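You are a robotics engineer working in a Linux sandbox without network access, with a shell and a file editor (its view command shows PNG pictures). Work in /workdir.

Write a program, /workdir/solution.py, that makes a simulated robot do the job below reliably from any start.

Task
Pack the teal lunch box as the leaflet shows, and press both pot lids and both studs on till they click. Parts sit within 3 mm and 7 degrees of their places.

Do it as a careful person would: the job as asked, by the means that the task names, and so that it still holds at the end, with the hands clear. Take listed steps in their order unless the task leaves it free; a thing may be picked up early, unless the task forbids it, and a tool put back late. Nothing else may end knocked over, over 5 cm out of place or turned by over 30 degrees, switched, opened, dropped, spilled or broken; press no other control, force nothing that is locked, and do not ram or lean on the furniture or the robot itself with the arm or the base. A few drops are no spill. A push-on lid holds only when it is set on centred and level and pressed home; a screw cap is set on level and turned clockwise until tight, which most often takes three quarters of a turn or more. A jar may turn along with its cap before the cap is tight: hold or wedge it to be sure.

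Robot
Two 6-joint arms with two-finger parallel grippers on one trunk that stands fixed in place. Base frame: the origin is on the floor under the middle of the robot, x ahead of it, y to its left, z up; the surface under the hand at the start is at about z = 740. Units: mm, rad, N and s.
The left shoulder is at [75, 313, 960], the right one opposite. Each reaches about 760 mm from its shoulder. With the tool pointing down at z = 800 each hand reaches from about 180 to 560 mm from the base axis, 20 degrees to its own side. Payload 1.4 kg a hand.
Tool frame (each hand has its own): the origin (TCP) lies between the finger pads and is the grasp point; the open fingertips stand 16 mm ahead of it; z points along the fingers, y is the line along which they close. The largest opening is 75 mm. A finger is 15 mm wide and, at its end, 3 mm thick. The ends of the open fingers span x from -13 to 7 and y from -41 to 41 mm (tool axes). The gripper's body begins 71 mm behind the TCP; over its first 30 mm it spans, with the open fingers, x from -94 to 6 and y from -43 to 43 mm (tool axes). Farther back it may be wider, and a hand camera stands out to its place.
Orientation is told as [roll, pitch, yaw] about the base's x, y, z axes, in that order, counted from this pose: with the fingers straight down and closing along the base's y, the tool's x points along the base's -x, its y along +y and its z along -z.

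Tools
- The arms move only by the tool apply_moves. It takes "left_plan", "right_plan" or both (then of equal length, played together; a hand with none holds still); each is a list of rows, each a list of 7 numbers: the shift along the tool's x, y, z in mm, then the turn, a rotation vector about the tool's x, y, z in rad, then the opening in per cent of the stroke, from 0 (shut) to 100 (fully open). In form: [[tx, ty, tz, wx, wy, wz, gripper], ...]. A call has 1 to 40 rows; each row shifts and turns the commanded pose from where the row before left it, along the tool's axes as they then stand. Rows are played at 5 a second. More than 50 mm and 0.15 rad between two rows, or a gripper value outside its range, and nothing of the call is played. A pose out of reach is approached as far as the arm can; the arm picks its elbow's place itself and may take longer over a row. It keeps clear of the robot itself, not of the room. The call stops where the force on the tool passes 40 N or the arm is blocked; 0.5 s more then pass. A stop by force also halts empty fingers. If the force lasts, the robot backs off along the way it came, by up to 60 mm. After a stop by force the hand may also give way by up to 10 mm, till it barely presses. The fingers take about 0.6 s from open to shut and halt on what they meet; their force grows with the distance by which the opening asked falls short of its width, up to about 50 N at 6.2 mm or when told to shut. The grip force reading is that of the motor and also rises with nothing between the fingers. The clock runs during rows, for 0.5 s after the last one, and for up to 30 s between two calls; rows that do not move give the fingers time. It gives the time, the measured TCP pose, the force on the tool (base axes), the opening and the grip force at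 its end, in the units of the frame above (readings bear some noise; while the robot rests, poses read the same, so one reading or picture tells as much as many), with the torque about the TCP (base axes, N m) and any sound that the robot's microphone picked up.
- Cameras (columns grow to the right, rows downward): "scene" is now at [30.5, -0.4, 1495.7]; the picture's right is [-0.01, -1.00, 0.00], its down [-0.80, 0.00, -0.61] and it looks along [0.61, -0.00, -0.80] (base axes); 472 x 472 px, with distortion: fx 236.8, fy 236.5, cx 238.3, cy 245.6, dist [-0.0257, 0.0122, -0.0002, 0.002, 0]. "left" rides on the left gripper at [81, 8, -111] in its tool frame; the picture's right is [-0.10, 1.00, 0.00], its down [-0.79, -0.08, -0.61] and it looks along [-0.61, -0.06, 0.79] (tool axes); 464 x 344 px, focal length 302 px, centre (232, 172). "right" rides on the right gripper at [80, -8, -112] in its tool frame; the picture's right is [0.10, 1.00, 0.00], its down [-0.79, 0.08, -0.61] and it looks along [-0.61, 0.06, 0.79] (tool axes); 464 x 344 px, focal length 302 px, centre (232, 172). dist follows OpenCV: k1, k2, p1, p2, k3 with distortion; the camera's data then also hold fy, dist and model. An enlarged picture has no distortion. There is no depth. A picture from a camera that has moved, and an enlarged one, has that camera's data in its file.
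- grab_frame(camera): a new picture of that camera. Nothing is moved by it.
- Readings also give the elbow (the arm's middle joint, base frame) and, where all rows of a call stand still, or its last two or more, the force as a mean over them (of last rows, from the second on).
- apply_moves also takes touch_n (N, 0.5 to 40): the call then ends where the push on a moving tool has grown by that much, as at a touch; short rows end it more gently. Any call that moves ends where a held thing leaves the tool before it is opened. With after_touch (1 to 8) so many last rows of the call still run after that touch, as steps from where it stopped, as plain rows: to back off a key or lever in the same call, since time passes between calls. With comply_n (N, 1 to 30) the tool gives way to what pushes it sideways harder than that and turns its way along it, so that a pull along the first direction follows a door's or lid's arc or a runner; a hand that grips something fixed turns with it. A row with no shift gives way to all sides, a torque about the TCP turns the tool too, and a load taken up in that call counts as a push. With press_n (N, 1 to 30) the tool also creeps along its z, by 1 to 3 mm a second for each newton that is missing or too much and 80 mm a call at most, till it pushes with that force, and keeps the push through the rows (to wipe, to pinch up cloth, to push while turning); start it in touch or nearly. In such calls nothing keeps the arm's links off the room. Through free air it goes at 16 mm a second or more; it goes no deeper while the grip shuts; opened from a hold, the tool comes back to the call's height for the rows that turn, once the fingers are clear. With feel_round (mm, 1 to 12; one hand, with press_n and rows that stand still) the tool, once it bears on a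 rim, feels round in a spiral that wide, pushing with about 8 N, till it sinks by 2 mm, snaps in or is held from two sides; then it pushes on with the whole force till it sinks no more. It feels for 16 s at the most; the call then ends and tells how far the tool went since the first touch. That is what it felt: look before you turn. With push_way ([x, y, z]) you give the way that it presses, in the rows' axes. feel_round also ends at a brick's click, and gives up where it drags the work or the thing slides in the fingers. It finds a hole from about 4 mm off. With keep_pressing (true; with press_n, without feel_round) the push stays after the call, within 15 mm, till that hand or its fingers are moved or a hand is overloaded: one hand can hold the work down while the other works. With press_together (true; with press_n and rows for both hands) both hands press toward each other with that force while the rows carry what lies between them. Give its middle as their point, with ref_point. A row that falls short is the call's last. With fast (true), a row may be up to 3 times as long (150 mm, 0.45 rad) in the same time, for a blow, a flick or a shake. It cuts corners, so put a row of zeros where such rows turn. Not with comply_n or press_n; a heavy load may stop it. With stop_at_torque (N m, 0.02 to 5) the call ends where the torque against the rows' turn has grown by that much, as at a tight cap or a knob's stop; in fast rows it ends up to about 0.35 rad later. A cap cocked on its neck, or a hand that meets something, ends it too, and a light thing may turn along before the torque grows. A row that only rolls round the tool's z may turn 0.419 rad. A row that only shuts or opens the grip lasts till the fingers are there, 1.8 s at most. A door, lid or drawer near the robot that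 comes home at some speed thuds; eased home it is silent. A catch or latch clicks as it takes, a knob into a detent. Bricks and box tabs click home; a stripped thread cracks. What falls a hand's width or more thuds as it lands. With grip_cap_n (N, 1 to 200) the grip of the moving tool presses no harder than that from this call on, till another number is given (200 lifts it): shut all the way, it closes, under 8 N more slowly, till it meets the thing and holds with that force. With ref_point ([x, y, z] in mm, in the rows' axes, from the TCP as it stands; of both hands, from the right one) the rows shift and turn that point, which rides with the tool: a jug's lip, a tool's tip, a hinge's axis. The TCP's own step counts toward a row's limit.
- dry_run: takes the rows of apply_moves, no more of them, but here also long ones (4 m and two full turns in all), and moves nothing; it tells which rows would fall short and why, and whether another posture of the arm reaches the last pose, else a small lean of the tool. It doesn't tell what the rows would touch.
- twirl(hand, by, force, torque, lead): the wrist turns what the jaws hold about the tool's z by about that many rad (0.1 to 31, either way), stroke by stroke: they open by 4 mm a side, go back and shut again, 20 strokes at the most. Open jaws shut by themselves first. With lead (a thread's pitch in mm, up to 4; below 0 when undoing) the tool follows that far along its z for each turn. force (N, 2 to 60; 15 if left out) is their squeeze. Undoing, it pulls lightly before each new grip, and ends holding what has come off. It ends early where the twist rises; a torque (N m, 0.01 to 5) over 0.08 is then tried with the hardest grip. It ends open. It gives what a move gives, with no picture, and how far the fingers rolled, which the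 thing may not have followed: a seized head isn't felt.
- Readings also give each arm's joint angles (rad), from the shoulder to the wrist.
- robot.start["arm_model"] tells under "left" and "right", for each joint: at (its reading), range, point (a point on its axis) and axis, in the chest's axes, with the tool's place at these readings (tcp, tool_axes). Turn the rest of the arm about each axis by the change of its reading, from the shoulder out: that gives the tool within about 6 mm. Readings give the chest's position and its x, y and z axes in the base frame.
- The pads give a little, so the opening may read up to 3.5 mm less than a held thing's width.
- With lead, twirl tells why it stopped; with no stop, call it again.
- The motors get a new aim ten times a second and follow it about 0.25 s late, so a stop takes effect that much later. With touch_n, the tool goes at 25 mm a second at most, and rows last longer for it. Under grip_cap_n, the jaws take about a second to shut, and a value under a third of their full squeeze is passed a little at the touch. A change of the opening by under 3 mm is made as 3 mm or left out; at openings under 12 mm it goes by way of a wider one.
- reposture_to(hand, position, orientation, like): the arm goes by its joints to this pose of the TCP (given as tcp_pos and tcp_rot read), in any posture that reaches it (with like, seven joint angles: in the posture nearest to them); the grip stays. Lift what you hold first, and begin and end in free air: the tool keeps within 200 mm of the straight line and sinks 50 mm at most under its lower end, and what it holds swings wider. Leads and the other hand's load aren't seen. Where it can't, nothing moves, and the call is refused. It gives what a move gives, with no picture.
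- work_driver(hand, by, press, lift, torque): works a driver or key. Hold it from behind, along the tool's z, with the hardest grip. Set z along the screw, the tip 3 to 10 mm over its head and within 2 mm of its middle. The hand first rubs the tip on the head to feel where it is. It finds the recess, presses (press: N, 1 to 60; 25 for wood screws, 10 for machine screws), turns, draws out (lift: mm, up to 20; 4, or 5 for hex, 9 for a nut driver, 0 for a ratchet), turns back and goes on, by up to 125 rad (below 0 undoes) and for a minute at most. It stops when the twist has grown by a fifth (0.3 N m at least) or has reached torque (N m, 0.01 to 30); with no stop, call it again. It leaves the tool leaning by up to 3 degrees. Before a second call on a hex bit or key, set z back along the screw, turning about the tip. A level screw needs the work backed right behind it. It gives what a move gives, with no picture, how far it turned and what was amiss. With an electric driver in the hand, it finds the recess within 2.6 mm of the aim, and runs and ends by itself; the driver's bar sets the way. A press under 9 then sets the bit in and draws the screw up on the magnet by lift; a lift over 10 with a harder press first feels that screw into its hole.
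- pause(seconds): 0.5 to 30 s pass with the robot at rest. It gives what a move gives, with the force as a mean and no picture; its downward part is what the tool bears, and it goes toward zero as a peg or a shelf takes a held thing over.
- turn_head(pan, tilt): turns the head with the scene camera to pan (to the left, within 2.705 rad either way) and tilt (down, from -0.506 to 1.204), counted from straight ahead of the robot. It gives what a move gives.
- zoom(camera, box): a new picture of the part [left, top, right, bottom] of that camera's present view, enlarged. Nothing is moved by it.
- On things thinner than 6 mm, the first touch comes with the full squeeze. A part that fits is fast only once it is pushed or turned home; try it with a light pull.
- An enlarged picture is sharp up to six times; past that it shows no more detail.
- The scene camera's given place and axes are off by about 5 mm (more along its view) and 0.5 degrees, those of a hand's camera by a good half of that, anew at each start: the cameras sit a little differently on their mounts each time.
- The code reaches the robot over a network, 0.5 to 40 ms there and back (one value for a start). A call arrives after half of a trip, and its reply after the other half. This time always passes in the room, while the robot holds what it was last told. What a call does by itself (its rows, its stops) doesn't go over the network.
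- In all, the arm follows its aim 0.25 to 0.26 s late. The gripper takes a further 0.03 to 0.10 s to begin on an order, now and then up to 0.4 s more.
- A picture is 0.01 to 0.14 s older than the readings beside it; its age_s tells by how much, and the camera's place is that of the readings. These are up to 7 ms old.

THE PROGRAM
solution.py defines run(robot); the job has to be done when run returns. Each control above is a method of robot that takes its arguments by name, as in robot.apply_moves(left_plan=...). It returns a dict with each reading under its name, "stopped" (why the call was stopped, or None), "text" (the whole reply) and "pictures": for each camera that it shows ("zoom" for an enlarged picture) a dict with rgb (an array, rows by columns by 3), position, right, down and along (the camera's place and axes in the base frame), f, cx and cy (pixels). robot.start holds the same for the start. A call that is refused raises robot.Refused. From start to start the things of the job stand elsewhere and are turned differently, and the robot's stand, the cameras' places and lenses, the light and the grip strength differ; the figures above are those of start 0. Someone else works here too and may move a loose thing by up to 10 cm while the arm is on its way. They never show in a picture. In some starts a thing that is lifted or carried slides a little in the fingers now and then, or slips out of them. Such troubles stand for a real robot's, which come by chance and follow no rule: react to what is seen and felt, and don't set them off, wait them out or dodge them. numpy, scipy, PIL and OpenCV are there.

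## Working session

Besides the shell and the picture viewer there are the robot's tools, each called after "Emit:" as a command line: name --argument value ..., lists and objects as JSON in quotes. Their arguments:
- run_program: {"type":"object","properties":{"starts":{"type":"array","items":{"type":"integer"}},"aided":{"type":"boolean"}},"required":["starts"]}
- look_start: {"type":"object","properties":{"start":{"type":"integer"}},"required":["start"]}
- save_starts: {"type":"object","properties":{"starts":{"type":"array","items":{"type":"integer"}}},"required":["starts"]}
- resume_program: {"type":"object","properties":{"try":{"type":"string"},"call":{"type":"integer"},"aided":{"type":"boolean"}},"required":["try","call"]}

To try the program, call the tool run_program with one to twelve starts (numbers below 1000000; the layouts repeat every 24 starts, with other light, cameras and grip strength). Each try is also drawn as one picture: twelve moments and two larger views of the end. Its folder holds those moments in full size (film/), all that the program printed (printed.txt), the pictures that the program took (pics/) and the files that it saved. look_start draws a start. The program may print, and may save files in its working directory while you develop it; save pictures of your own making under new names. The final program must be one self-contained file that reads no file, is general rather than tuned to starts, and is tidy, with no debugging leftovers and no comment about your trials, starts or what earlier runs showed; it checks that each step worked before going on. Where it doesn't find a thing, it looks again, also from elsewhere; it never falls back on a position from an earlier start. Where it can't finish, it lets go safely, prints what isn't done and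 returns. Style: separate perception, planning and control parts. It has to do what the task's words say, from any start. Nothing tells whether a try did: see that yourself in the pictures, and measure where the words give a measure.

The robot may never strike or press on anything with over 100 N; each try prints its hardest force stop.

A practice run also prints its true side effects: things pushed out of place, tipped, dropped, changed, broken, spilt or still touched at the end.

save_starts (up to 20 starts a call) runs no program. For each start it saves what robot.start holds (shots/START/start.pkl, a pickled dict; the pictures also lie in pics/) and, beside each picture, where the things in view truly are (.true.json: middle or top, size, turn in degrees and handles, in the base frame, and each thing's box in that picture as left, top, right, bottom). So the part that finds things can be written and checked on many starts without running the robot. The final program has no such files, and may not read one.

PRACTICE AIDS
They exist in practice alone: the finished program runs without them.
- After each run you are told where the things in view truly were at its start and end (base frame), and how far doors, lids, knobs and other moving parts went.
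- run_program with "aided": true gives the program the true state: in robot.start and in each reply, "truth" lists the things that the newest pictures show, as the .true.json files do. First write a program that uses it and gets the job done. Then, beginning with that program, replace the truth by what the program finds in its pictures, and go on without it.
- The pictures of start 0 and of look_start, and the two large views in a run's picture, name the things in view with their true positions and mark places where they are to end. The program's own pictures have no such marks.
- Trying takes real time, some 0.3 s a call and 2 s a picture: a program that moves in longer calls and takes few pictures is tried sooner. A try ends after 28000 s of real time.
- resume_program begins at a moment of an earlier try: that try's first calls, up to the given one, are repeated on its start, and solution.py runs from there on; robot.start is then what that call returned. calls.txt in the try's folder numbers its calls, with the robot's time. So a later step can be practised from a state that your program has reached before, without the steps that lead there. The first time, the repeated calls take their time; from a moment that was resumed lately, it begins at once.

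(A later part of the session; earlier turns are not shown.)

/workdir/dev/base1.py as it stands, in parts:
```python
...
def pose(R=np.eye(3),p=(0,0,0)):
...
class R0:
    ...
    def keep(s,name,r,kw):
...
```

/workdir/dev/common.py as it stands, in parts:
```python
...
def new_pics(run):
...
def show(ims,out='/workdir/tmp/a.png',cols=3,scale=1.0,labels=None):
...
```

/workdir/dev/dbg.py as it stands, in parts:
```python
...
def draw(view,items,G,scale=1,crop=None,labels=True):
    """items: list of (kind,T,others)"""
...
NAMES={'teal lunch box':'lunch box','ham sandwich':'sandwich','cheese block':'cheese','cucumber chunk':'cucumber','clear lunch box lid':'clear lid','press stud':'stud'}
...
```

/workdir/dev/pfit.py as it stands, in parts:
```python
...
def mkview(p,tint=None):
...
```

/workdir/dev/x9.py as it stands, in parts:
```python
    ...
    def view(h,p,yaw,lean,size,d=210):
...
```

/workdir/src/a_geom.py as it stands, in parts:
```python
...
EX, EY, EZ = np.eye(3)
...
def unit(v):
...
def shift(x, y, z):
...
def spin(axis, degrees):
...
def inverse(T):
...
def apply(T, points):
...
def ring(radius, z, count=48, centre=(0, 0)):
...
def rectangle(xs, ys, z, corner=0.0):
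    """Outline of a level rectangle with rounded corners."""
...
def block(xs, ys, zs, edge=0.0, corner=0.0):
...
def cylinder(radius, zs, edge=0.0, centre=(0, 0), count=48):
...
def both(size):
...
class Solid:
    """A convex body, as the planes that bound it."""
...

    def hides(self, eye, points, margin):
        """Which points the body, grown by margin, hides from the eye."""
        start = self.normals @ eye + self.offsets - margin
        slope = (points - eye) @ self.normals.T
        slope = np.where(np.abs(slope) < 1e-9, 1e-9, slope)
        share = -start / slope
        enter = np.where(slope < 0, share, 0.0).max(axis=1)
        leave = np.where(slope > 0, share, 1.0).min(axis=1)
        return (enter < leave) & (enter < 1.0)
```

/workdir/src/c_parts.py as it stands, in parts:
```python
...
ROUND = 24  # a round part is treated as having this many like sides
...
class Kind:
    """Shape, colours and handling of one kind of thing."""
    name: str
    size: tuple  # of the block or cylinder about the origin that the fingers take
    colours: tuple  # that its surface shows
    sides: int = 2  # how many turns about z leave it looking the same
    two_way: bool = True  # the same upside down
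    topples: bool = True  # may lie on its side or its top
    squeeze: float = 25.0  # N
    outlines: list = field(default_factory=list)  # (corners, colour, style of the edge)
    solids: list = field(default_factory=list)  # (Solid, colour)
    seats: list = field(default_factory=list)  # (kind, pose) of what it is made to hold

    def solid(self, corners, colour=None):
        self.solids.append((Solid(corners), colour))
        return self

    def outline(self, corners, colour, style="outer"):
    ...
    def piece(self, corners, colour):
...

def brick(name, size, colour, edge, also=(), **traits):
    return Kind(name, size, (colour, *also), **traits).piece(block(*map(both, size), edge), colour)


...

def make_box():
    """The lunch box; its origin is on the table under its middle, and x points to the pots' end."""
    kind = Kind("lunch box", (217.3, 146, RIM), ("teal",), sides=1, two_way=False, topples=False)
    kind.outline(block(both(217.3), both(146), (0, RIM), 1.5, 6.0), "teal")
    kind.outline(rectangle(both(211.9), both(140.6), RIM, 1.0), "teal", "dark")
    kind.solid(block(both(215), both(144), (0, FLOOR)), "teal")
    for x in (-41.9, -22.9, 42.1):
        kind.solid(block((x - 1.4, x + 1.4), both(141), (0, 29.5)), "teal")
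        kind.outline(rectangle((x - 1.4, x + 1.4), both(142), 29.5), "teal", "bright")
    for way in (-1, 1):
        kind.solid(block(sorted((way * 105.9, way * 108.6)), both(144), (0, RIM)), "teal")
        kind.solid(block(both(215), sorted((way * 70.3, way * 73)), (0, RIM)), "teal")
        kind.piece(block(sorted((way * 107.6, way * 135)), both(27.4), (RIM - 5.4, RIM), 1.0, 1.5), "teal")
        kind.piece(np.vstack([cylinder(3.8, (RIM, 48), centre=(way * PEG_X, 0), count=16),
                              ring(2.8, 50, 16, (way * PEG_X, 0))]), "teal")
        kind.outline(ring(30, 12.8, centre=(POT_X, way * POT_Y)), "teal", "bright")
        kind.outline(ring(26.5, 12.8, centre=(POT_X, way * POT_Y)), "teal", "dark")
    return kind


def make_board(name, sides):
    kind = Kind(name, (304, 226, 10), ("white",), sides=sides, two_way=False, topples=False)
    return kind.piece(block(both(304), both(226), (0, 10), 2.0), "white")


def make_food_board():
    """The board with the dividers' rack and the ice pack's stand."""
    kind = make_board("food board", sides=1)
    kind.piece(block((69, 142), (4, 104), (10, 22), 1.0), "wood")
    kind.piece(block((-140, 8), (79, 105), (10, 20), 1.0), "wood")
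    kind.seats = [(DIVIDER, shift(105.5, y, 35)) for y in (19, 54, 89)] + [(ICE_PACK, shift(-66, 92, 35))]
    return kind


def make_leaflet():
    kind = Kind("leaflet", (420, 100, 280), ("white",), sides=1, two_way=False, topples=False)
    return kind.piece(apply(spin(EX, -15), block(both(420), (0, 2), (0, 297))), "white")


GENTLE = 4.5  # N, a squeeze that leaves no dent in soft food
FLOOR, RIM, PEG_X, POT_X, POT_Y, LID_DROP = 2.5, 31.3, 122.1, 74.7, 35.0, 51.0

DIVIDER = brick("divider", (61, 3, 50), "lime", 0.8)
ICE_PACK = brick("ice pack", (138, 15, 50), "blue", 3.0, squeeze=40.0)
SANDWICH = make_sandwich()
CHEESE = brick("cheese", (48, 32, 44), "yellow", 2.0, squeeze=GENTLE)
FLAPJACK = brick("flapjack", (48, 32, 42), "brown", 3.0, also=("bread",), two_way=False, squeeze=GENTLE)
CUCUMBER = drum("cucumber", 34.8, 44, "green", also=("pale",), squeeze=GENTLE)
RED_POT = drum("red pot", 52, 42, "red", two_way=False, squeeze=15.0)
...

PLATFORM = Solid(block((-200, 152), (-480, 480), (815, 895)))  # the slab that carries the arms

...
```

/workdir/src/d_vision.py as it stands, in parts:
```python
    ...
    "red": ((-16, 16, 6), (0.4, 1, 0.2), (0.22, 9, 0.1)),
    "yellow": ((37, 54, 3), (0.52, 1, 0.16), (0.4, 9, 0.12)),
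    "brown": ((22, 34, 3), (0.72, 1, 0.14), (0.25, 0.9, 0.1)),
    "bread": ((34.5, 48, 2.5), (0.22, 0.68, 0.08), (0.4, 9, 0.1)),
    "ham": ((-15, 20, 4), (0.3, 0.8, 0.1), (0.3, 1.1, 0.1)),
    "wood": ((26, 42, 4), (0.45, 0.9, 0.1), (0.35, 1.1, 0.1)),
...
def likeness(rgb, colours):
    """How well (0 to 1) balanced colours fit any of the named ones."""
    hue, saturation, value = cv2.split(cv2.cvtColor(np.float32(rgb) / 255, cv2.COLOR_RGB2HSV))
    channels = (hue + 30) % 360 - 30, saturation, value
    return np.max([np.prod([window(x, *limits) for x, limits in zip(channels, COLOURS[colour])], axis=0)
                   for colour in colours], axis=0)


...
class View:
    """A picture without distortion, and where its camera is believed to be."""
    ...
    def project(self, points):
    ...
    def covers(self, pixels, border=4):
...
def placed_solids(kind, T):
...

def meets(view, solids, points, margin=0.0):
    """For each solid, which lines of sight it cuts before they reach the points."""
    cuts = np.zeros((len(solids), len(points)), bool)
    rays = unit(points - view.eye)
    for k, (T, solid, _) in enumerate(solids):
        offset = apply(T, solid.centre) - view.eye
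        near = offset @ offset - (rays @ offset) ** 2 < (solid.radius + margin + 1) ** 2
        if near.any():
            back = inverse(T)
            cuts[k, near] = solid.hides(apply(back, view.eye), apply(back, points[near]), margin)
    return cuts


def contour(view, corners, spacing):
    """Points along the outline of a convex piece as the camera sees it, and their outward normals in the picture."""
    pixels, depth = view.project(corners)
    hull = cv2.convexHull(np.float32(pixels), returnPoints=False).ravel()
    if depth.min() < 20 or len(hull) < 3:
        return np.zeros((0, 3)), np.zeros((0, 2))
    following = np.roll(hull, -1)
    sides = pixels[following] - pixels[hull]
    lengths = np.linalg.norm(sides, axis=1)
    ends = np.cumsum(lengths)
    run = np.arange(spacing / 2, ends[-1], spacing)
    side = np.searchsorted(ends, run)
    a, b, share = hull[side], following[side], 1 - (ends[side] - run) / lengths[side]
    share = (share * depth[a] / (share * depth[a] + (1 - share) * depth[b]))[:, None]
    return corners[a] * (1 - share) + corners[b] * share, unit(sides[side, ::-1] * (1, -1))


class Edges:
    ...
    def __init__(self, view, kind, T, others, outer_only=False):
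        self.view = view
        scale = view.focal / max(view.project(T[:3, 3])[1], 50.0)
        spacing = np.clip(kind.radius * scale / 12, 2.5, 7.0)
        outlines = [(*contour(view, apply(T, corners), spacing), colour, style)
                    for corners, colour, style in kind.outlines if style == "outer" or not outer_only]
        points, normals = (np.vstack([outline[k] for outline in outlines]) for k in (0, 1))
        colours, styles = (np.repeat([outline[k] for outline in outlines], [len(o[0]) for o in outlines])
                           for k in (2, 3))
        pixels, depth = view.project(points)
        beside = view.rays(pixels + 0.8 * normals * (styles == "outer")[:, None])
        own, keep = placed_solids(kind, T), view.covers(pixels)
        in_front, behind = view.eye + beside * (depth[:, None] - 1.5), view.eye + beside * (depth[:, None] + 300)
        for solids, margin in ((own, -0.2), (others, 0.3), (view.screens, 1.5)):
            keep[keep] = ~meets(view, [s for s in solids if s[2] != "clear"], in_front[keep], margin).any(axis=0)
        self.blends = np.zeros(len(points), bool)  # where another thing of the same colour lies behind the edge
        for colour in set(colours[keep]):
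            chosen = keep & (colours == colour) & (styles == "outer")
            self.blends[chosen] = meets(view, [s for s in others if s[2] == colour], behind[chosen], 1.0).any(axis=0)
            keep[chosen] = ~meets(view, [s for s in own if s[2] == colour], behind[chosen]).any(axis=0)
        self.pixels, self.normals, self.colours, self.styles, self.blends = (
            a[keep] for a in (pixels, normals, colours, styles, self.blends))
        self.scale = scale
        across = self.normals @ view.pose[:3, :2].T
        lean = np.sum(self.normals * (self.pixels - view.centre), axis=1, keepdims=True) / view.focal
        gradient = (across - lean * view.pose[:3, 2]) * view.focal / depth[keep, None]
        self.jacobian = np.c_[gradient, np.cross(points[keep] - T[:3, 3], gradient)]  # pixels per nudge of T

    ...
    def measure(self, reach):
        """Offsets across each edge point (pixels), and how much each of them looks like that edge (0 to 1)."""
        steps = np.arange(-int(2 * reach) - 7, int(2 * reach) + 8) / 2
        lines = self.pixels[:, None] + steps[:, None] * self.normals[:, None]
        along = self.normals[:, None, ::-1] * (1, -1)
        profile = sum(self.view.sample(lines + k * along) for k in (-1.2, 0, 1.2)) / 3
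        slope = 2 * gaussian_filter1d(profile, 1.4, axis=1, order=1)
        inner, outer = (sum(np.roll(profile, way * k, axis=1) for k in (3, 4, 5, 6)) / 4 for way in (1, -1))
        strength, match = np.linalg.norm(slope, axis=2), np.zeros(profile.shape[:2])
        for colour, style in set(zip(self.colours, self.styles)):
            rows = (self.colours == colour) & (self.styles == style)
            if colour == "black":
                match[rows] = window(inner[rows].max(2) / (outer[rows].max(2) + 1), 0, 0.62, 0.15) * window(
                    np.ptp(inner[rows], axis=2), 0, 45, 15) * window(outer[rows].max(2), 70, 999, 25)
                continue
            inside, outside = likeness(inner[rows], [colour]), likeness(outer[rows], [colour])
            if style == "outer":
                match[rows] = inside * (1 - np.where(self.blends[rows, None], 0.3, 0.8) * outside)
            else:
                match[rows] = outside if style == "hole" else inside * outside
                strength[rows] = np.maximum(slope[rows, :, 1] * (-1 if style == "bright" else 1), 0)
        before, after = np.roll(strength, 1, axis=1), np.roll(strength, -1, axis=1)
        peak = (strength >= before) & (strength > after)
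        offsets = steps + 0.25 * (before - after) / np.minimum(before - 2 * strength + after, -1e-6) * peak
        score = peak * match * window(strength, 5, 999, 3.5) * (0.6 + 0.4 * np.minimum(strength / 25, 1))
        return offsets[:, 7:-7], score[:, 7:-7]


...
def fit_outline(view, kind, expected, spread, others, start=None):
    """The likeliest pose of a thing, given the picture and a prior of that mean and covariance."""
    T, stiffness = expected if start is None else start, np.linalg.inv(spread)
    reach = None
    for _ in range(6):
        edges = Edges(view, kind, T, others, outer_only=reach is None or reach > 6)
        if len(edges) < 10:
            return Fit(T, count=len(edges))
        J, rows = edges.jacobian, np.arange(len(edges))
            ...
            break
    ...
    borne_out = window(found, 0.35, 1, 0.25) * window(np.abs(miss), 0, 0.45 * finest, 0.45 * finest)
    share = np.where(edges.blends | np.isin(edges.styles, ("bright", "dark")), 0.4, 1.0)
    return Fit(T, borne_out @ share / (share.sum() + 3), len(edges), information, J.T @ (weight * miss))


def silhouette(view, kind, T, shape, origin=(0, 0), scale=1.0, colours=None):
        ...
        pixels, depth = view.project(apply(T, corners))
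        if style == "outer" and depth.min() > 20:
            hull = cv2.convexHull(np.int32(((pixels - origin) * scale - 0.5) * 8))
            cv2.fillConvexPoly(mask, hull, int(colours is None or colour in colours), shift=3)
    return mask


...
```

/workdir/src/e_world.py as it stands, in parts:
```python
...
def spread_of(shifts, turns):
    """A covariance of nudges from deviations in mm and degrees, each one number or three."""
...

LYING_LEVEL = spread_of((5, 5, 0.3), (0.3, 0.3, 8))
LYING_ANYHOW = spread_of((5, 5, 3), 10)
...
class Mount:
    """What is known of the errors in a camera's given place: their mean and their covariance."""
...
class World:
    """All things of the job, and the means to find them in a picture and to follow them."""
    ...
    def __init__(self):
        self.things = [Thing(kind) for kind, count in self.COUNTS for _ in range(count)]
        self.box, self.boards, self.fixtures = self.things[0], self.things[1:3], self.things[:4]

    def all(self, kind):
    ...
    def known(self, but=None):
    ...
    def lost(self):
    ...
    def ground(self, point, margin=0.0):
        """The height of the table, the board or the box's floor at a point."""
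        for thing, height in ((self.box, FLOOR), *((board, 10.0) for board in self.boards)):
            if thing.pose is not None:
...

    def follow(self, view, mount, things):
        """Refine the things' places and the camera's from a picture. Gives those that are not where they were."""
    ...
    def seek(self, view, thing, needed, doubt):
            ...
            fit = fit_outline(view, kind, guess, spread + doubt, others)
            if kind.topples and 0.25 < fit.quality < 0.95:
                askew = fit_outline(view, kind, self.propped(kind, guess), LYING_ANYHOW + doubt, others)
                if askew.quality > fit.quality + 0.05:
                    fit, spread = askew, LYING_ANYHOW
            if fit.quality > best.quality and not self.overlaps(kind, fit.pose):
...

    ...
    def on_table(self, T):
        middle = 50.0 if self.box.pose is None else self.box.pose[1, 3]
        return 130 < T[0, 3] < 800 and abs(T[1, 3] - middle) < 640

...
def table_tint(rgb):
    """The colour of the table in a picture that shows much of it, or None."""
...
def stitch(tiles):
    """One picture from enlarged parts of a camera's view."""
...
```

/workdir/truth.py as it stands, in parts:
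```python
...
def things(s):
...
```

```bash
cd /workdir; python3 - <<'E'
import pickle
T=pickle.load(open('runs/008_start4/things.pkl','rb'))
for t in T: print({k:v for k,v in t.items() if k not in('centre','yaw','tilt')})
E
cat dev/pf1.py | head -30
```

```text
{'name': 'teal lunch box', 'size': [270.0, 146.0, 50.0], 'foot_top_z': [740.0, 790.0]}
{'name': 'ice pack', 'size': [138.0, 15.0, 50.0], 'foot_top_z': [740.0, 790.0]}
{'name': 'divider', 'size': [61.0, 3.0, 50.0], 'foot_top_z': [750.0, 800.0]}
{'name': 'divider', 'size': [61.0, 3.0, 50.0], 'foot_top_z': [750.0, 800.0]}
{'name': 'divider', 'size': [61.0, 3.0, 50.0], 'foot_top_z': [750.0, 800.0]}
{'name': 'ham sandwich', 'size': [52.0, 52.0, 46.0], 'foot_top_z': [740.0, 786.0]}
{'name': 'ham sandwich', 'size': [52.0, 52.0, 46.0], 'foot_top_z': [740.0, 786.0]}
{'name': 'cheese block', 'size': [48.0, 32.0, 44.0], 'foot_top_z': [740.0, 772.0]}
{'name': 'flapjack', 'size': [48.0, 32.0, 43.0], 'foot_top_z': [750.0, 793.0]}
{'name': 'cucumber chunk', 'size': [35.0, 35.0, 44.0], 'foot_top_z': [740.0, 784.0]}
{'name': 'red pot', 'size': [52.0, 52.0, 42.0], 'foot_top_z': [750.0, 792.0]}
{'name': 'yellow pot', 'size': [52.0, 52.0, 42.0], 'foot_top_z': [750.0, 792.0]}
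{'name': 'clear lunch box lid', 'size': [268.0, 146.0, 56.0], 'foot_top_z': [750.0, 806.0]}
{'name': 'red pot lid', 'size': [58.0, 58.0, 12.0], 'foot_top_z': [750.0, 762.0]}
{'name': 'yellow pot lid', 'size': [58.0, 58.0, 12.0], 'foot_top_z': [740.0, 752.0]}
{'name': 'press stud', 'size': [21.0, 21.0, 20.0], 'foot_top_z': [750.0, 770.0]}
from pfit import *
M=[mosaic(s) for s in (0,1,2,3,4,5,7,10,11)];pickle.dump(1,open('/dev/null','wb'))
def fb(L,Wd,e,rx0,rx1,ry0,ry1,rh,sx0,sx1,sy0,sy1,sh):
    k=Kind('b',(L,Wd,10),('white',)).piece(block(both(L),both(Wd),(0,10),e),'white')
    return k.piece(block((rx0,rx1),(ry0,ry1),(10,rh),1.),'wood').piece(block((sx0,sx1),(sy0,sy1),(10,sh),1.),'wood')
obs=[]
for v,W,T in M:
    d=sorted(W.all(DIVIDER),key=lambda t:t.pose[0,3])[1].pose
    obs.append(dict(view=v,T=pose(d[:3,:3],[*d[:2,3],740])@shift(-105.5,-54,0),spread=spread_of((3,3,.1),(.05,.05,1)),others=W.solids(),W=W,truth=T))
par=dict(L=304,Wd=226,e=2.,rx0=69,rx1=142,ry0=4,ry1=104,rh=22,sx0=-140,sx1=8,sy0=79,sy1=105,sh=20)
par=pfit(fb,par,list(par),obs,(10,8,6,4,3,2,2),5)
for o in obs:
    print([apply(inverse(o['T']),u['centre']).round(1).tolist() for u in o['truth'] if u['name'] in('divider','ice pack')],o['T'][:2,3],heading(o['T']).round(1))
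ims=[]
for o in obs[0],obs[5]:
    c=o['view'].project(o['T'][:3,3])[0].astype(int);ims.append(draw(o['view'],[(fb(**par),o['T'],o['others'])],G,2)[2*c[1]-260:2*c[1]+260,2*c[0]-420:2*c[0]+420])
def lf(L,Hh,a): return Kind('l',(420,100,280),('white',)).piece(apply(spin(EX,-a),block(both(L),(0,2),(0,Hh))),'white')
obs=[]
for v,W,T in M:
    best=max((fit_outline(v,lf(420,297,15),shift(x,W.box.pose[1,3]+y,740)@spin(EZ,-90),spread_of((10,10,.2),(.1,.1,3)),[]) for x in (690,715,740) for y in(-20,0,20)),key=lambda f:f.quality)
    obs.append(dict(view=v,T=best.pose,spread=spread_of((20,20,.1),(.05,.05,5))))
p=pfit(lf,dict(L=420,Hh=297,a=15),['L','Hh','a'],obs,(25,25,20,15,10,8,6,4,3,2),20)
print([(o['T'][:2,3].round().tolist(),heading(o['T']).round()) for o in obs])
for o in obs[0],obs[4]:
    c=o['view'].project(o['T'][:3,3])[0].astype(int);ims.append(draw(o['view'],[(lf(**p),o['T'],[])],G,1)[max(0,c[1]-400):c[1]+100,c[0]-420:c[0]+420])
show(ims,cols=2)
```

```bash
cd /workdir; python3 - <<'E'
import re
s=open('src/c_parts.py').read()
a=s.index('def brick(');b=s.index('def make_box')
s=s[:a]+'''def brick(name, size, colour, edge, **traits):
    return Kind(name, size, colour, **traits).piece(block(*map(both, size), edge), colour)


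def drum(name, width, height, colour, edge, **traits):
    kind = Kind(name, (width, width, height), colour, sides=ROUND, **traits)
    return kind.piece(cylinder(width / 2, both(height), edge, count=36), colour)


def make_sandwich():
    kind = Kind("sandwich", (52, 52, 46), "bread ham green", sides=4, squeeze=GENTLE)
    kind.piece(block(both(51), both(51), both(12), 3.0), "bread")
    for way in (-1, 1):
        for width, zs, edge, colour in ((53, (6, 8), 0, "green"), (52, (8, 11), 0, "ham"), (51, (11, 23), 3.1, "bread")):
            kind.piece(block(both(width), both(width), sorted(way * z for z in zs), edge), colour)
    return kind


def make_cucumber():
    kind = drum("cucumber", 34.7, 44, "green pale", 0.0, squeeze=GENTLE)
    return kind.outline(ring(15.7, 22.05), "pale").outline(ring(15.7, -22.05), "pale")


def make_pot(colour, filling):
    kind = drum(colour + " pot", 52, 42, colour, 0.6, two_way=False, topples=False, squeeze=15.0)
    kind.colours += " " + filling
    return kind.outline(ring(24.4, 21.05), kind.colours, "crease")


def make_pot_lid(colour):
    return drum(colour + " pot lid", 58, 12, colour, 0.8, two_way=False, topples=False, squeeze=15.0)


def make_stud():
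    kind = Kind("stud", (20, 20, 20), "lime", sides=ROUND, two_way=False, squeeze=30.0)
    kind.piece(np.vstack([ring(r, z, 24) for r, z in ((10.5, 3), (10.5, 7.6), (7.5, 9.1), (3, 10))]), "lime")
    kind.piece(cylinder(9.3, (-10, 3), count=24), "lime")
    return kind.outline(ring(4.5, -10.05, 24), "lime", "dark")


def make_lid():
    """The clear lid; its origin is in the middle of the handle's bar."""
    kind = Kind("clear lid", (68.7, 13.2, 11.2), "lime", two_way=False, topples=False, squeeze=45.0)
    kind.piece(block(both(68.7), both(13.2), both(11.2), 3.3), "lime")
    kind.solid(block(both(217), both(146), (-LID_DROP, -19.6)), "clear")
    for way in (-1, 1):
        kind.piece(block(sorted((way * 25.1, way * 34.3)), both(13.2), (-19.6, -4.6), 1.0), "lime")
        kind.piece(cylinder(12, (-LID_DROP, EYELET - LID_DROP), centre=(way * PEG_X, 0), count=24), "lime")
    return kind


'''+s[b:]
a=s.index('def make_board');b=s.index('PLATFORM =')
s=s[:a]+'''def make_board(name, sides):
    kind = Kind(name, (308.6, 228, BOARD), "white", sides=sides, two_way=False, topples=False)
    return kind.piece(block(both(308.6), both(228), (0, BOARD), 1.0), "white")


def make_food_board():
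    """The board with the dividers' rack and the ice pack's stand."""
    kind = make_board("food board", sides=1)
    kind.piece(block((75.5, 149.2), (3.8, 96.2), (BOARD, 22.8)), "wood")
    kind.piece(block((-134.4, 15.2), (74.8, 102), (BOARD, 20.5)), "wood")
    kind.seats = [(DIVIDER, shift(112, y, 35)) for y in (15, 50, 85)] + [(ICE_PACK, shift(-60, 88.5, 35))]
    return kind


GENTLE = 4.5  # N, a squeeze that leaves no dent in soft food
BOARD, FLOOR, RIM, PEG_X, POT_X, POT_Y, LID_DROP, EYELET = 10.0, 2.5, 31.3, 122.1, 74.7, 35.0, 50.4, 3.8

DIVIDER = brick("divider", (61, 3, 50), "lime", 0.8)
ICE_PACK = brick("ice pack", (138, 15, 50), "blue", 3.0, squeeze=40.0)
CHEESE = brick("cheese", (48, 32, 44), "yellow", 2.0, squeeze=GENTLE)
FLAPJACK = brick("flapjack", (48, 32, 42), "brown", 3.0, two_way=False, squeeze=GENTLE)
SANDWICH, CUCUMBER = make_sandwich(), make_cucumber()
RED_POT, YELLOW_POT = make_pot("red", "jam"), make_pot("yellow", "bread")
RED_LID, YELLOW_LID = make_pot_lid("red"), make_pot_lid("yellow")
STUD, CLEAR_LID, BOX = make_stud(), make_lid(), make_box()
FOOD_BOARD, LID_BOARD = make_food_board(), make_board("lid board", sides=2)

'''+s[b:]
s=s.replace("    colours: tuple  # that its surface shows","    colours: str  # the names of those that its surface shows")
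s=s.replace('(217.3, 146, RIM), ("teal",)','(217.3, 146, RIM), "teal"')
open('src/c_parts.py','w').write(s)
E
cd dev; python3 - <<'E'
from pfit import *
# colour statistics of the parts in the mosaics, at the true places
from collections import defaultdict
S=defaultdict(list)
for s in range(12):
    log,P=new_pics(f'/workdir/runs/008_start{s}')
    Z=[p for p in P if p['camera']=='scene' and p['zoom']];pic=stitch(Z[:-1]);w=pic['rgb'].shape[1]
    v=mkview(pic,table_tint(pic['rgb'][:,w//4:3*w//4]));pickle.dump(pic,open(f'/workdir/tmp/mosaic{s}.pkl','wb'))
    print(s,table_tint(pic['rgb'][:,w//4:3*w//4]),pic['rgb'].shape)
E
```

```text
Traceback (most recent call last):
  File "<stdin>", line 1, in <module>
  File "/workdir/dev/pfit.py", line 2, in <module>
    G=load_src('a_geom','b_kin','c_parts','d_vision','e_world',g=globals())
  File "/workdir/dev/common.py", line 7, in load_src
    exec(compile(open(f).read(),f,'exec'),g)
    ~~~~^^^^^^^^^^^^^^^^^^^^^^^^^^^^^^^^^^^^
  File "/workdir/src/e_world.py", line 86, in <module>
    class World:
  File "/workdir/src/e_world.py", line 89, in World
    COUNTS = ((BOX, 1), (FOOD_BOARD, 1), (LID_BOARD, 1), (LEAFLET, 1), (CLEAR_LID, 1), (ICE_PACK, 1), (DIVIDER, 3),
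                                                          ^^^^^^^
NameError: name 'LEAFLET' is not defined
```

```bash
cd /workdir; python3 - <<'E'
s=open('src/d_vision.py').read()
s=s.replace('''    "yellow": ((37''','''    "jam": ((-22, 8, 6), (0.4, 1, 0.2), (0.2, 9, 0.1)),
    "yellow": ((37''')
s=s.replace("for colour in colours], axis=0)","for colour in colours.split()], axis=0)")
s=s.replace('''def meets(view''','''def in_line(view, solids, middle, radius):
    """Those of the solids that may overlap a ball in the picture."""
    if not solids:
        return []
    offsets = np.array([T[:3, :3] @ solid.centre + T[:3, 3] for T, solid, _ in solids] + [middle]) - view.eye
    sizes = np.array([solid.radius for _, solid, _ in solids] + [radius]) + 20
    cones = np.arcsin(np.minimum(sizes / np.linalg.norm(offsets, axis=1), 1))
    apart = np.arccos(np.clip(unit(offsets[:-1]) @ unit(offsets[-1]), -1, 1))
    return list(itertools.compress(solids, apart < cones[:-1] + cones[-1]))


def meets(view''')
s=s.replace('''meets(view, [s for s in solids if s[2] != "clear"], in_front[keep], margin)''','''meets(view, solids, in_front[keep], margin)''')
s=s.replace('''            inside, outside = likeness(inner[rows], [colour]), likeness(outer[rows], [colour])
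''','''            inside, outside = likeness(inner[rows], colour), likeness(outer[rows], colour)
''')
s=s.replace('''                match[rows] = outside if style == "hole" else inside * outside
                strength[rows] = np.maximum(slope[rows, :, 1] * (-1 if style == "bright" else 1), 0)
''','''                match[rows] = inside * outside
            if style in ("bright", "dark"):
                strength[rows] = np.maximum(slope[rows].sum(axis=2) * (-0.55 if style == "bright" else 0.55), 0)
''')
s=s.replace('''    reach = None
''','''    others, reach = in_line(view, others, T[:3, 3], kind.radius), None
''')
s=s.replace('''np.isin(edges.styles, ("bright", "dark"))''','''(edges.styles != "outer")''')
s=s.replace("int(colours is None or colour in colours)","int(colours is None or set(colour.split()) <= set(colours.split()))")
s=s.replace('''        if style == "outer" and depth.min() > 20:''','''        if style == "outer" and depth.min() > 20 and np.ptp(corners, axis=0).all():''')
open('src/d_vision.py','w').write(s)
s=open('src/e_world.py').read()
s=s.replace("(LID_BOARD, 1), (LEAFLET, 1), ","(LID_BOARD, 1), ").replace("self.things[:4]","self.things[:3]").replace("130 < T[0, 3] < 800","130 < T[0, 3] < 750").replace("(board, 10.0)","(board, BOARD)")
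s=s.replace("if kind.topples and 0.25","if thing not in self.fixtures and 0.25")
open('src/e_world.py','w').write(s)
s=open('dev/sv1.py').read()
s=s.replace('''    log,P=new_pics(f'/workdir/runs/008_start{s}')
    Z=[p for p in P if p['camera']=='scene' and p['zoom']][:-1];pic=stitch(Z);w''','''    pic=pickle.load(open(f'/workdir/tmp/mosaic{s}.pkl','rb'));w''')
open('dev/sv1.py','w').write(s)
E
cd dev; python3 - <<'E'
from pfit import *
for s in range(12):
    log,P=new_pics(f'/workdir/runs/008_start{s}')
    Z=[p for p in P if p['camera']=='scene' and p['zoom']];pic=stitch(Z[:-1]);w=pic['rgb'].shape[1]
    pickle.dump(pic,open(f'/workdir/tmp/mosaic{s}.pkl','wb'))
    print(s,table_tint(pic['rgb'][:,w//4:3*w//4]),pic['rgb'].shape)
E
export OMP_NUM_THREADS=1 OPENBLAS_NUM_THREADS=1; python3 sv1.py 0 4
```

```text
0 [144.03 114.31  82.27] (659, 1759, 3)
1 [173.8  133.59  90.62] (652, 1647, 3)
2 [173.1  132.95  95.04] (929, 1731, 3)
3 [131.16  99.62  65.96] (658, 1781, 3)
4 [149.32 116.51  73.72] (913, 1752, 3)
5 [152.75 114.59  75.37] (677, 1658, 3)
6 [169.45 131.05  89.  ] (784, 1786, 3)
7 [126.81 100.01  66.42] (879, 1757, 3)
8 [189.15 151.27 109.37] (912, 1750, 3)
9 [202.77 157.   116.7 ] (640, 1672, 3)
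10 [176.45 130.56  87.  ] (799, 1708, 3)
11 [128.95  94.42  59.36] (637, 1701, 3)
== 0 12.0 s cam [-0.   -0.   -0.82  0.11 -0.08 -0.  ] LOST ['sandwich']
lunch box q0.87 [-1,0,0] T0/0; food board q0.91 @[527,426,751] T0 y-90; lid board q0.97 @[528,-203,745] T0 y90; clear lid q0.87 [-2,0,0] T0/0; ice pack q0.92 [-3,-2,0] T1/0; divider q0.91 [-3,-2,0] T5/3; divider q0.82 [-6,-3,-1] T6/3; divider q0.85 [-2,-1,-2] T7/3; red pot q0.70 [1,2,-6] T2/0; yellow pot q0.88 [-1,0,-2] T3/0; red pot lid q0.92 [-2,-1,0] T0/0; yellow pot lid q0.96 [-2,-1,0] T0/0; flapjack q0.76 [-2,-1,0] T0/0; cucumber q0.92 [-2,-1,0] T0/0; sandwich q0.67 [-2,0,-1] T13/12; cheese q0.74 [-3,-1,0] T0/0; stud q0.91 [-1,0,0] T0/0; stud q0.89 @[317,-347,750] T0 y1
== 4 17.2 s cam [-0.   -0.   -1.39  0.02 -0.55  0.  ] LOST []
lunch box q0.86 [3,0,0] T0/0; food board q0.89 @[533,427,751] T0 y-90; lid board q0.88 @[533,-202,745] T1 y90; clear lid q0.90 [0,0,0] T0/0; ice pack q0.94 [2,0,0] T0/0; divider q0.92 [3,-1,0] T3/3; divider q0.89 [1,-1,0] T2/3; divider q0.77 [1,-1,0] T1/3; red pot q0.67 [7,3,-6] T2/0; yellow pot q0.89 [5,2,-4] T2/0; red pot lid q0.90 [1,0,0] T0/0; yellow pot lid q0.91 [0,1,0] T0/0; flapjack q0.73 [3,0,0] T0/0; cucumber q0.94 [2,1,0] T0/0; sandwich q0.67 [4,1,0] T0/0; sandwich q0.54 [2,1,0] T0/0; cheese q0.95 [4,0,0] T90/90; stud q0.88 [-1,1,0] T0/0; stud q0.88 @[401,-336,751] T90 y-88
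```

View /workdir/tmp/a.png

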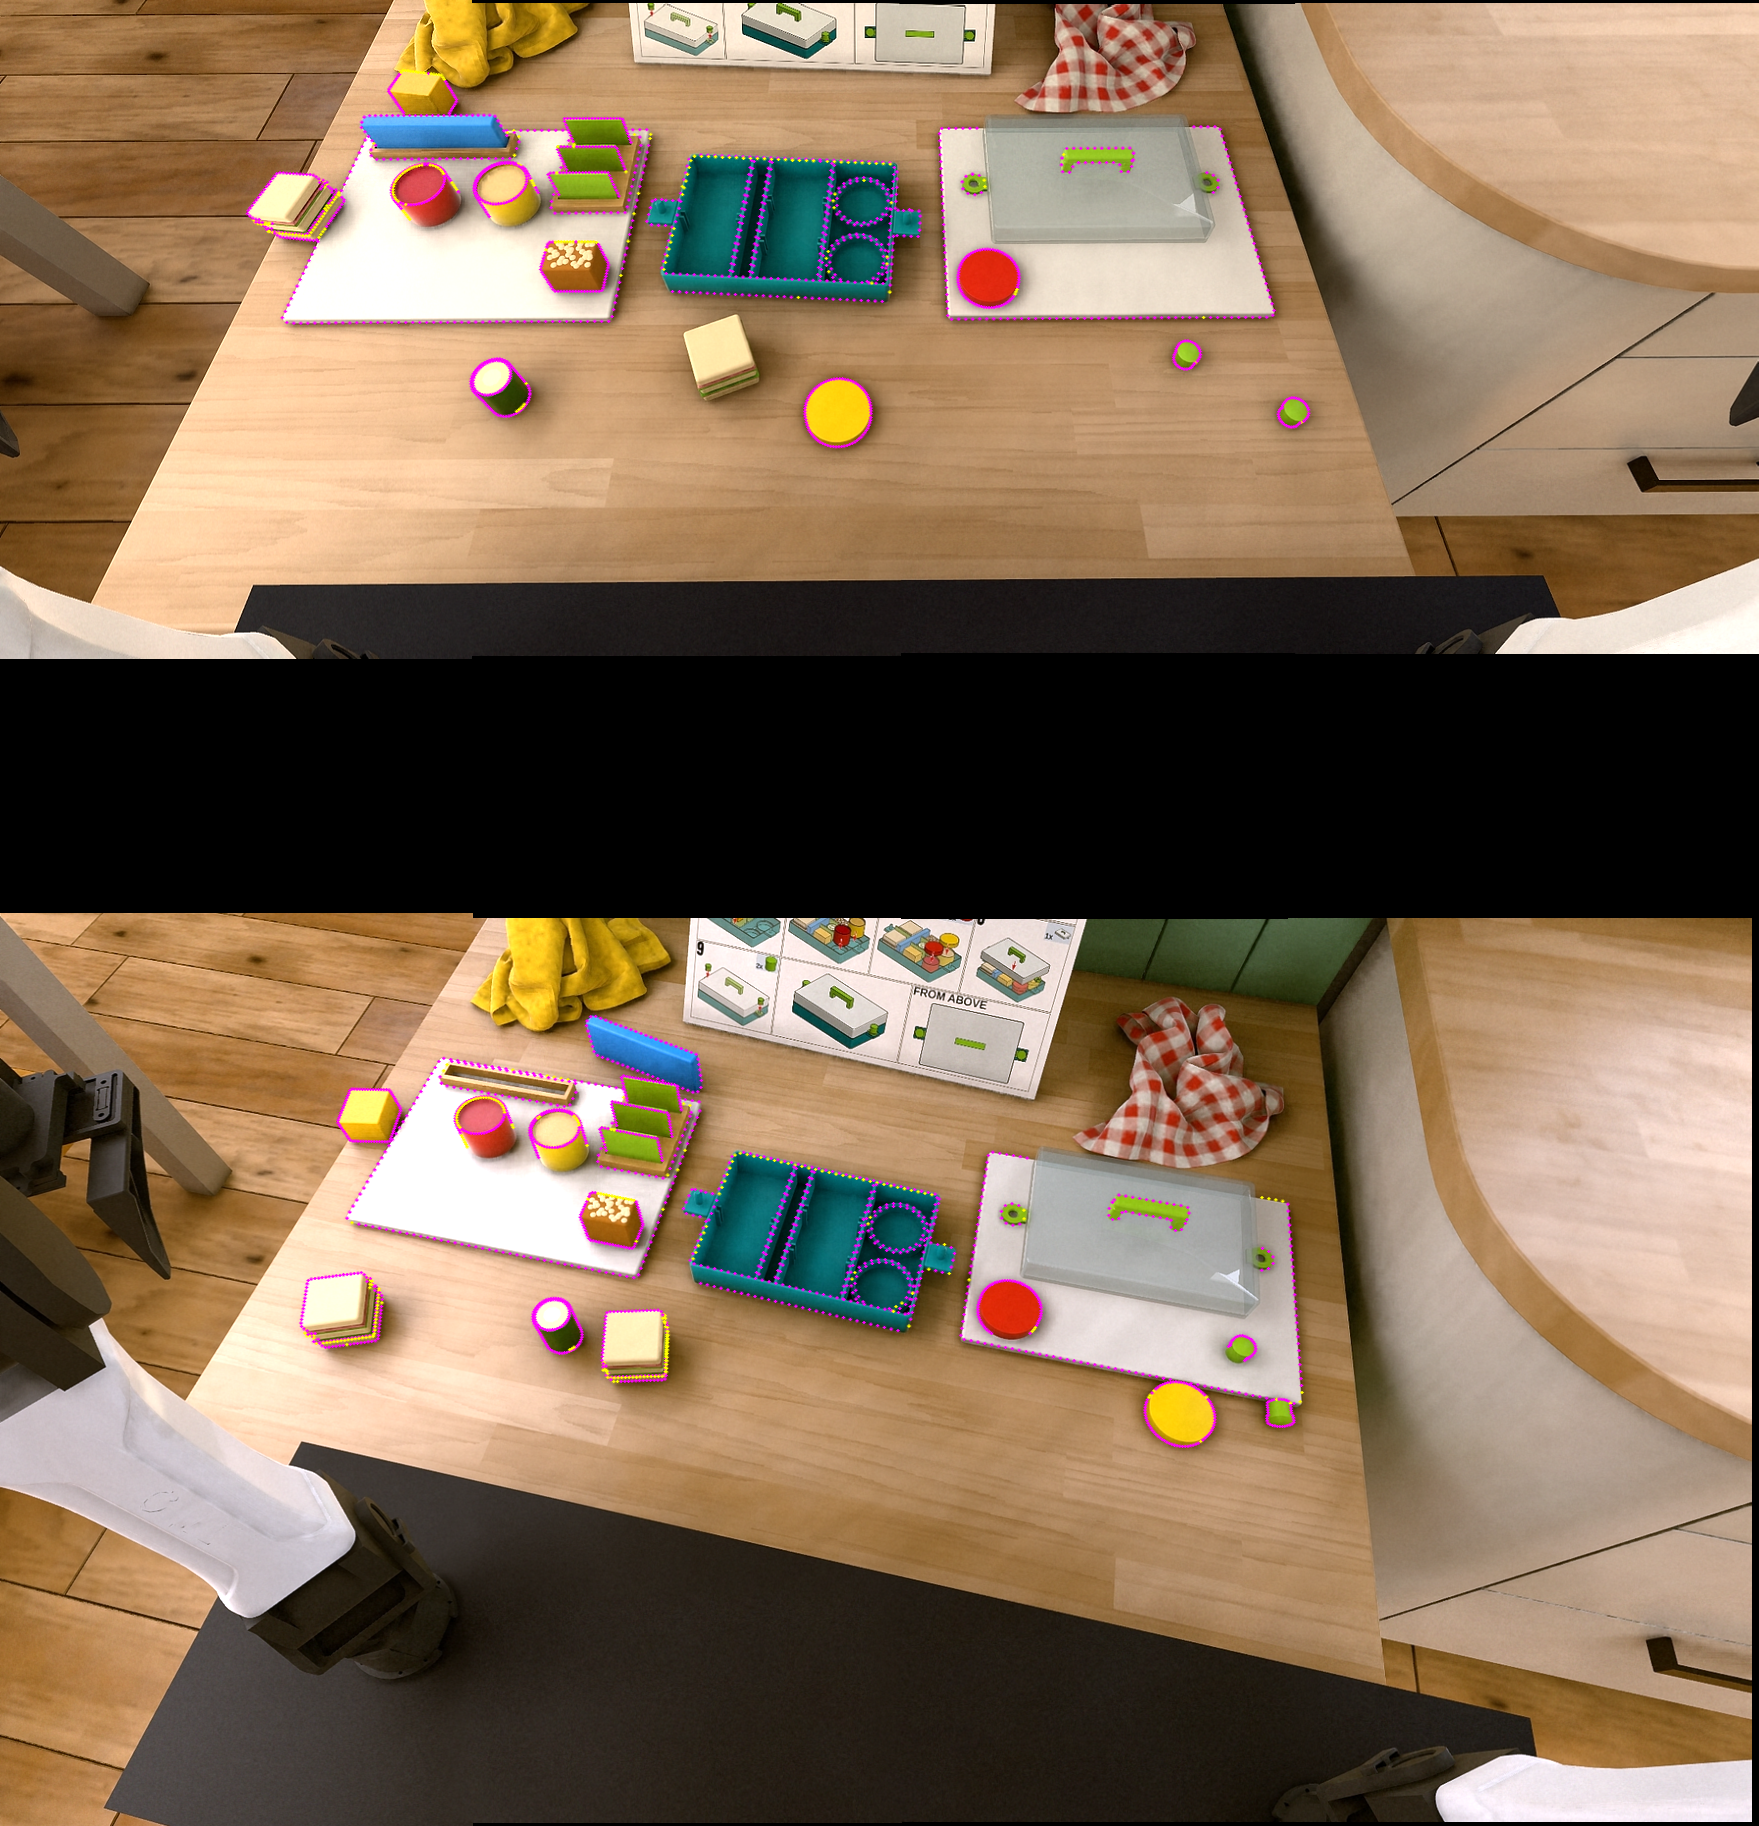

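```bash
cd /workdir; python3 - <<'E'
s=open('src/a_geom.py').read()
a=s.index('    def hides(');
s=s[:a]+'''    def entry(self, eye, points, margin):
        """Where the lines from the eye enter the body grown by margin, as shares of the way to the points."""
        start = self.normals @ eye + self.offsets - margin
        slope = (points - eye) @ self.normals.T
        slope[np.abs(slope) < 1e-9] = 1e-9
        share = -start / slope
        enter = np.where(slope < 0, share, 0.0).max(axis=1)
        return np.where(enter < np.where(slope > 0, share, np.inf).min(axis=1), enter, np.inf)
'''
open('src/a_geom.py','w').write(s)

s=open('src/c_parts.py').read()
s=s.replace('''        self.solids.append((Solid(corners), colour))''','''        self.solids.append((Solid(corners), colour))''')
a=s.index('def make_sandwich');b=s.index('def make_cucumber')
s=s[:a]+'''def make_sandwich():
    kind = Kind("sandwich", (52, 52, 46), "bread ham green", sides=4, squeeze=GENTLE)
    kind.piece(block(both(51), both(51), both(12), 2.0), "bread")
    for way in (-1, 1):
        kind.piece(block(both(51), both(51), sorted((way * 11, way * 23)), 3.1), "bread")
        kind.piece(np.vstack([rectangle(both(width), both(width), way * z, 1.0)
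                              for width, z in ((53, 6.2), (53, 7.8), (52, 10.7))]), "ham green")
    return kind


def make_flapjack():
    kind = Kind("flapjack", (48, 32, 42), "brown", two_way=False, squeeze=GENTLE)
    return kind.piece(block(*map(both, kind.size), 3.0), "brown oats")


'''+s[b:]
s=s.replace('''FLAPJACK = brick("flapjack", (48, 32, 42), "brown", 3.0, two_way=False, squeeze=GENTLE)
SANDWICH, CUCUMBER = make_sandwich(), make_cucumber()''','''SANDWICH, CUCUMBER, FLAPJACK = make_sandwich(), make_cucumber(), make_flapjack()''')
open('src/c_parts.py','w').write(s)

s=open('src/d_vision.py').read()
s=s.replace('''    "ham": (''','''    "oats": ((30, 48, 3), (0.24, 0.4, 0.06), (0.85, 9, 0.1)),
    "ham": (''')
a=s.index('def meets(');b=s.index('def contour(')
s=s[:a]+'''def first_met(view, solids, points, margin=0.0):
    """The colour of the first solid on each line of sight, and its distance as a share of the point's."""
    colours, shares = np.full(len(points), "", object), np.full(len(points), np.inf)
    rays = unit(points - view.eye)
    for T, solid, colour in solids:
        offset = apply(T, solid.centre) - view.eye
        near = np.flatnonzero(offset @ offset - (rays @ offset) ** 2 < (solid.radius + margin + 1) ** 2)
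        if len(near):
            back = inverse(T)
            share = solid.entry(apply(back, view.eye), apply(back, points[near]), margin)
            first = share < shares[near]
            colours[near[first]], shares[near[first]] = colour, share[first]
    return colours, shares


'''+s[b:]
a=s.index('        beside = view.rays');b=s.index('        self.pixels, self.normals, self.colours')
s=s[:a]+'''        outer = styles == "outer"
        beside = view.eye + view.rays(pixels + 0.8 * normals * outer[:, None]) * (depth[:, None] - 1.5)
        keep, self.blends = view.covers(pixels), np.zeros(len(points), bool)  # blends: the same colour lies behind
        for solids, margin in ((view.screens, 1.5), (placed_solids(kind, T), -0.2), (others, 0.3)):
            met, share = first_met(view, solids, beside[keep], margin)
            self.blends[keep] = alike = (met == colours[keep]) & outer[keep]
            keep[keep] = (share > 1) & ~(alike & (solids is not others))
'''+s[b:]
s=s.replace("set(colour.split()) <= set(colours.split())","colour.split()[0] in colours")
open('src/d_vision.py','w').write(s)

s=open('src/e_world.py').read()
s=s.replace('''                if askew.quality > fit.quality + 0.05:
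''','''                if askew.quality > fit.quality + 0.05 and 5 < slant(askew.pose):
''')
s=s.replace('''LYING_LEVEL =''','''def slant(T):
    """By how many degrees a pose is off having one of its axes upright."""
    return np.degrees(np.arccos(min(np.abs(T[2, :3]).max(), 1.0)))


LYING_LEVEL =''',1)
open('src/e_world.py','w').write(s)
E
cd dev; export OMP_NUM_THREADS=1 OPENBLAS_NUM_THREADS=1; python3 -m cProfile -s tottime sv1.py 0 4 | cut -c1-900 | head -30
```

```text
== 0 14.6 s cam [-0.   -0.   -0.57  0.11 -0.07 -0.  ] LOST ['red pot']
lunch box q0.87 [-1,0,0] T0/0; food board q0.90 @[527,426,751] T0 y-90; lid board q0.97 @[528,-203,745] T0 y90; clear lid q0.87 [-2,0,0] T0/0; ice pack q0.92 [-3,-2,0] T1/0; divider q0.91 [-3,-2,0] T5/3; divider q0.61 [-2,-1,-3] T9/3; divider q0.77 [-4,-3,0] T1/3; yellow pot q0.76 [-2,-1,0] T0/0; red pot lid q0.92 [-2,-1,0] T0/0; yellow pot lid q0.96 [-2,-1,0] T0/0; flapjack q0.84 [-2,-1,0] T0/0; cucumber q0.92 [-3,-1,0] T0/0; sandwich q0.69 [0,2,-4] T12/12; sandwich q0.61 [-2,-1,0] T0/0; cheese q0.74 [-3,-1,0] T0/0; stud q0.88 [-1,0,0] T0/0; stud q0.89 @[317,-348,750] T0 y1
== 4 18.1 s cam [-0.   -0.   -1.11  0.01 -0.54  0.  ] LOST ['red pot']
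lunch box q0.86 [3,0,0] T0/0; food board q0.89 @[533,427,751] T0 y-90; lid board q0.89 @[532,-203,745] T1 y90; clear lid q0.90 [0,0,0] T0/0; ice pack q0.94 [2,-1,0] T0/0; divider q0.92 [3,-1,0] T3/3; divider q0.68 [1,-1,0] T2/3; divider q0.65 [1,-1,0] T1/3; yellow pot q0.67 [2,0,0] T1/0; red pot lid q0.90 [1,0,0] T0/0; yellow pot lid q0.91 [0,1,0] T0/0; flapjack q0.87 [3,0,0] T0/0; cucumber q0.94 [2,1,0] T0/0; sandwich q0.79 [4,2,0] T0/0; sandwich q0.73 [2,1,0] T0/0; cheese q0.95 [4,0,0] T90/90; stud q0.88 [-1,1,0] T0/0; stud q0.88 @[401,-336,751] T90 y-88
         7864108 function calls (7833610 primitive calls) in 33.646 seconds

   Ordered by: internal time

   ncalls  tottime  percall  cumtime  percall filename:lineno(function)
    21018   15.139    0.001   15.139    0.001 {matchTemplate}
   401357    1.654    0.000    1.654    0.000 {method 'reduce' of 'numpy.ufunc' objects}
      601    1.260    0.002    1.260    0.002 {blur}
     8384    0.916    0.000    2.995    0.000 d_vision.py:28(likeness)
      601    0.802    0.001   21.615    0.036 d_vision.py:239(match_blob)
    35469    0.719    0.000    1.084    0.000 d_vision.py:24(window)
    17021    0.607    0.000    0.854    0.000 a_geom.py:127(entry)
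    64311    0.580    0.000    0.598    0.000 d_vision.py:49(project)
     3059    0.573    0.000    3.317    0.001 d_vision.py:147(measure)
   176990    0.554    0.000    0.583    0.000 a_geom.py:45(apply)
      688    0.476    0.001    8.059    0.012 d_vision.py:186(fit_outline)
     8386    0.443    0.000    0.443    0.000 {split}
    48658    0.367    0.000    0.367    0.000 {convexHull}
     9246    0.358    0.000    1.807    0.000 d_vision.py:84(first_met)
45130/37860    0.356    0.000    0.479    0.000 numeric.py:1219(roll)
    21434    0.348    0.000    2.011    0.000 d_vision.py:215(silhouette)
     3082    0.325    0.000    3.465    0.001 d_vision.py:119(__init__)
       58    0.287    0.005    0.287    0.005 {GaussianBlur}
     9177    0.283    0.000    0.283    0.000 {remap}
    21265    0.281    0.000    0.955    0.000 e_world.py:114(ground)
     7270    0.267    0.000    0.748    0.000 d_vision.py:99(contour)
```

```bash
cd /workdir/dev; export OMP_NUM_THREADS=1 OPENBLAS_NUM_THREADS=1; cat > crops.py <<'E'
from pfit import *
def truth_view(s):
    pic=pickle.load(open(f'/workdir/tmp/mosaic{s}.pkl','rb'));w=pic['rgb'].shape[1]
    v=mkview(pic,table_tint(pic['rgb'][:,w//4:3*w//4]));v.screens=[(np.eye(4),PLATFORM,None)]
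    T=pickle.load(open(f'/workdir/runs/008_start{s}/things.pkl','rb'))
    m=Mount(spread_of(7,.6));m.given=v.pose;W=World()
    for u in T:
        t=next((t for t in W.lost() if t.kind.name==NAMES.get(u['name'],u['name'])),None)
        if t is None or u['tilt']>4: continue
        c=t.kind.corners;t.pose=shift(*u['centre'])@spin(EZ,u['yaw'])@shift(*-(c.min(0)+c.max(0))/2);t.spread=spread_of(.3,.4)
    W.follow(v,m,[t for t in W.known() if t.kind in(BOX,RED_LID,YELLOW_LID,CHEESE,STUD,ICE_PACK,FLAPJACK)]);return v,W
def crop(v,t,W,k=4,h=50,dots=True):
    c=v.project(t.pose[:3,3])[0].astype(int)-h;c=np.maximum(c,0)
    u=View(v.rgb[c[1]:c[1]+2*h,c[0]:c[0]+2*h].copy(),v.focal,v.centre-c,v.pose,v.screens)
    return draw(u,[(t.kind,t.pose,W.solids(but=t))] if dots else [],G,k)
if __name__=='__main__':
    ims=[]
    for s in(0,4,7):
        v,W=truth_view(s)
        for kind in(RED_POT,YELLOW_POT,SANDWICH):
            t=[t for t in W.all(kind) if t.pose is not None][0];ims.append(crop(v,t,W,3,45))
            if kind is RED_POT: ims.append(crop(v,t,W,3,45,False))
    show(ims,cols=4)
E
python3 crops.py
```

```text
(no output)
```

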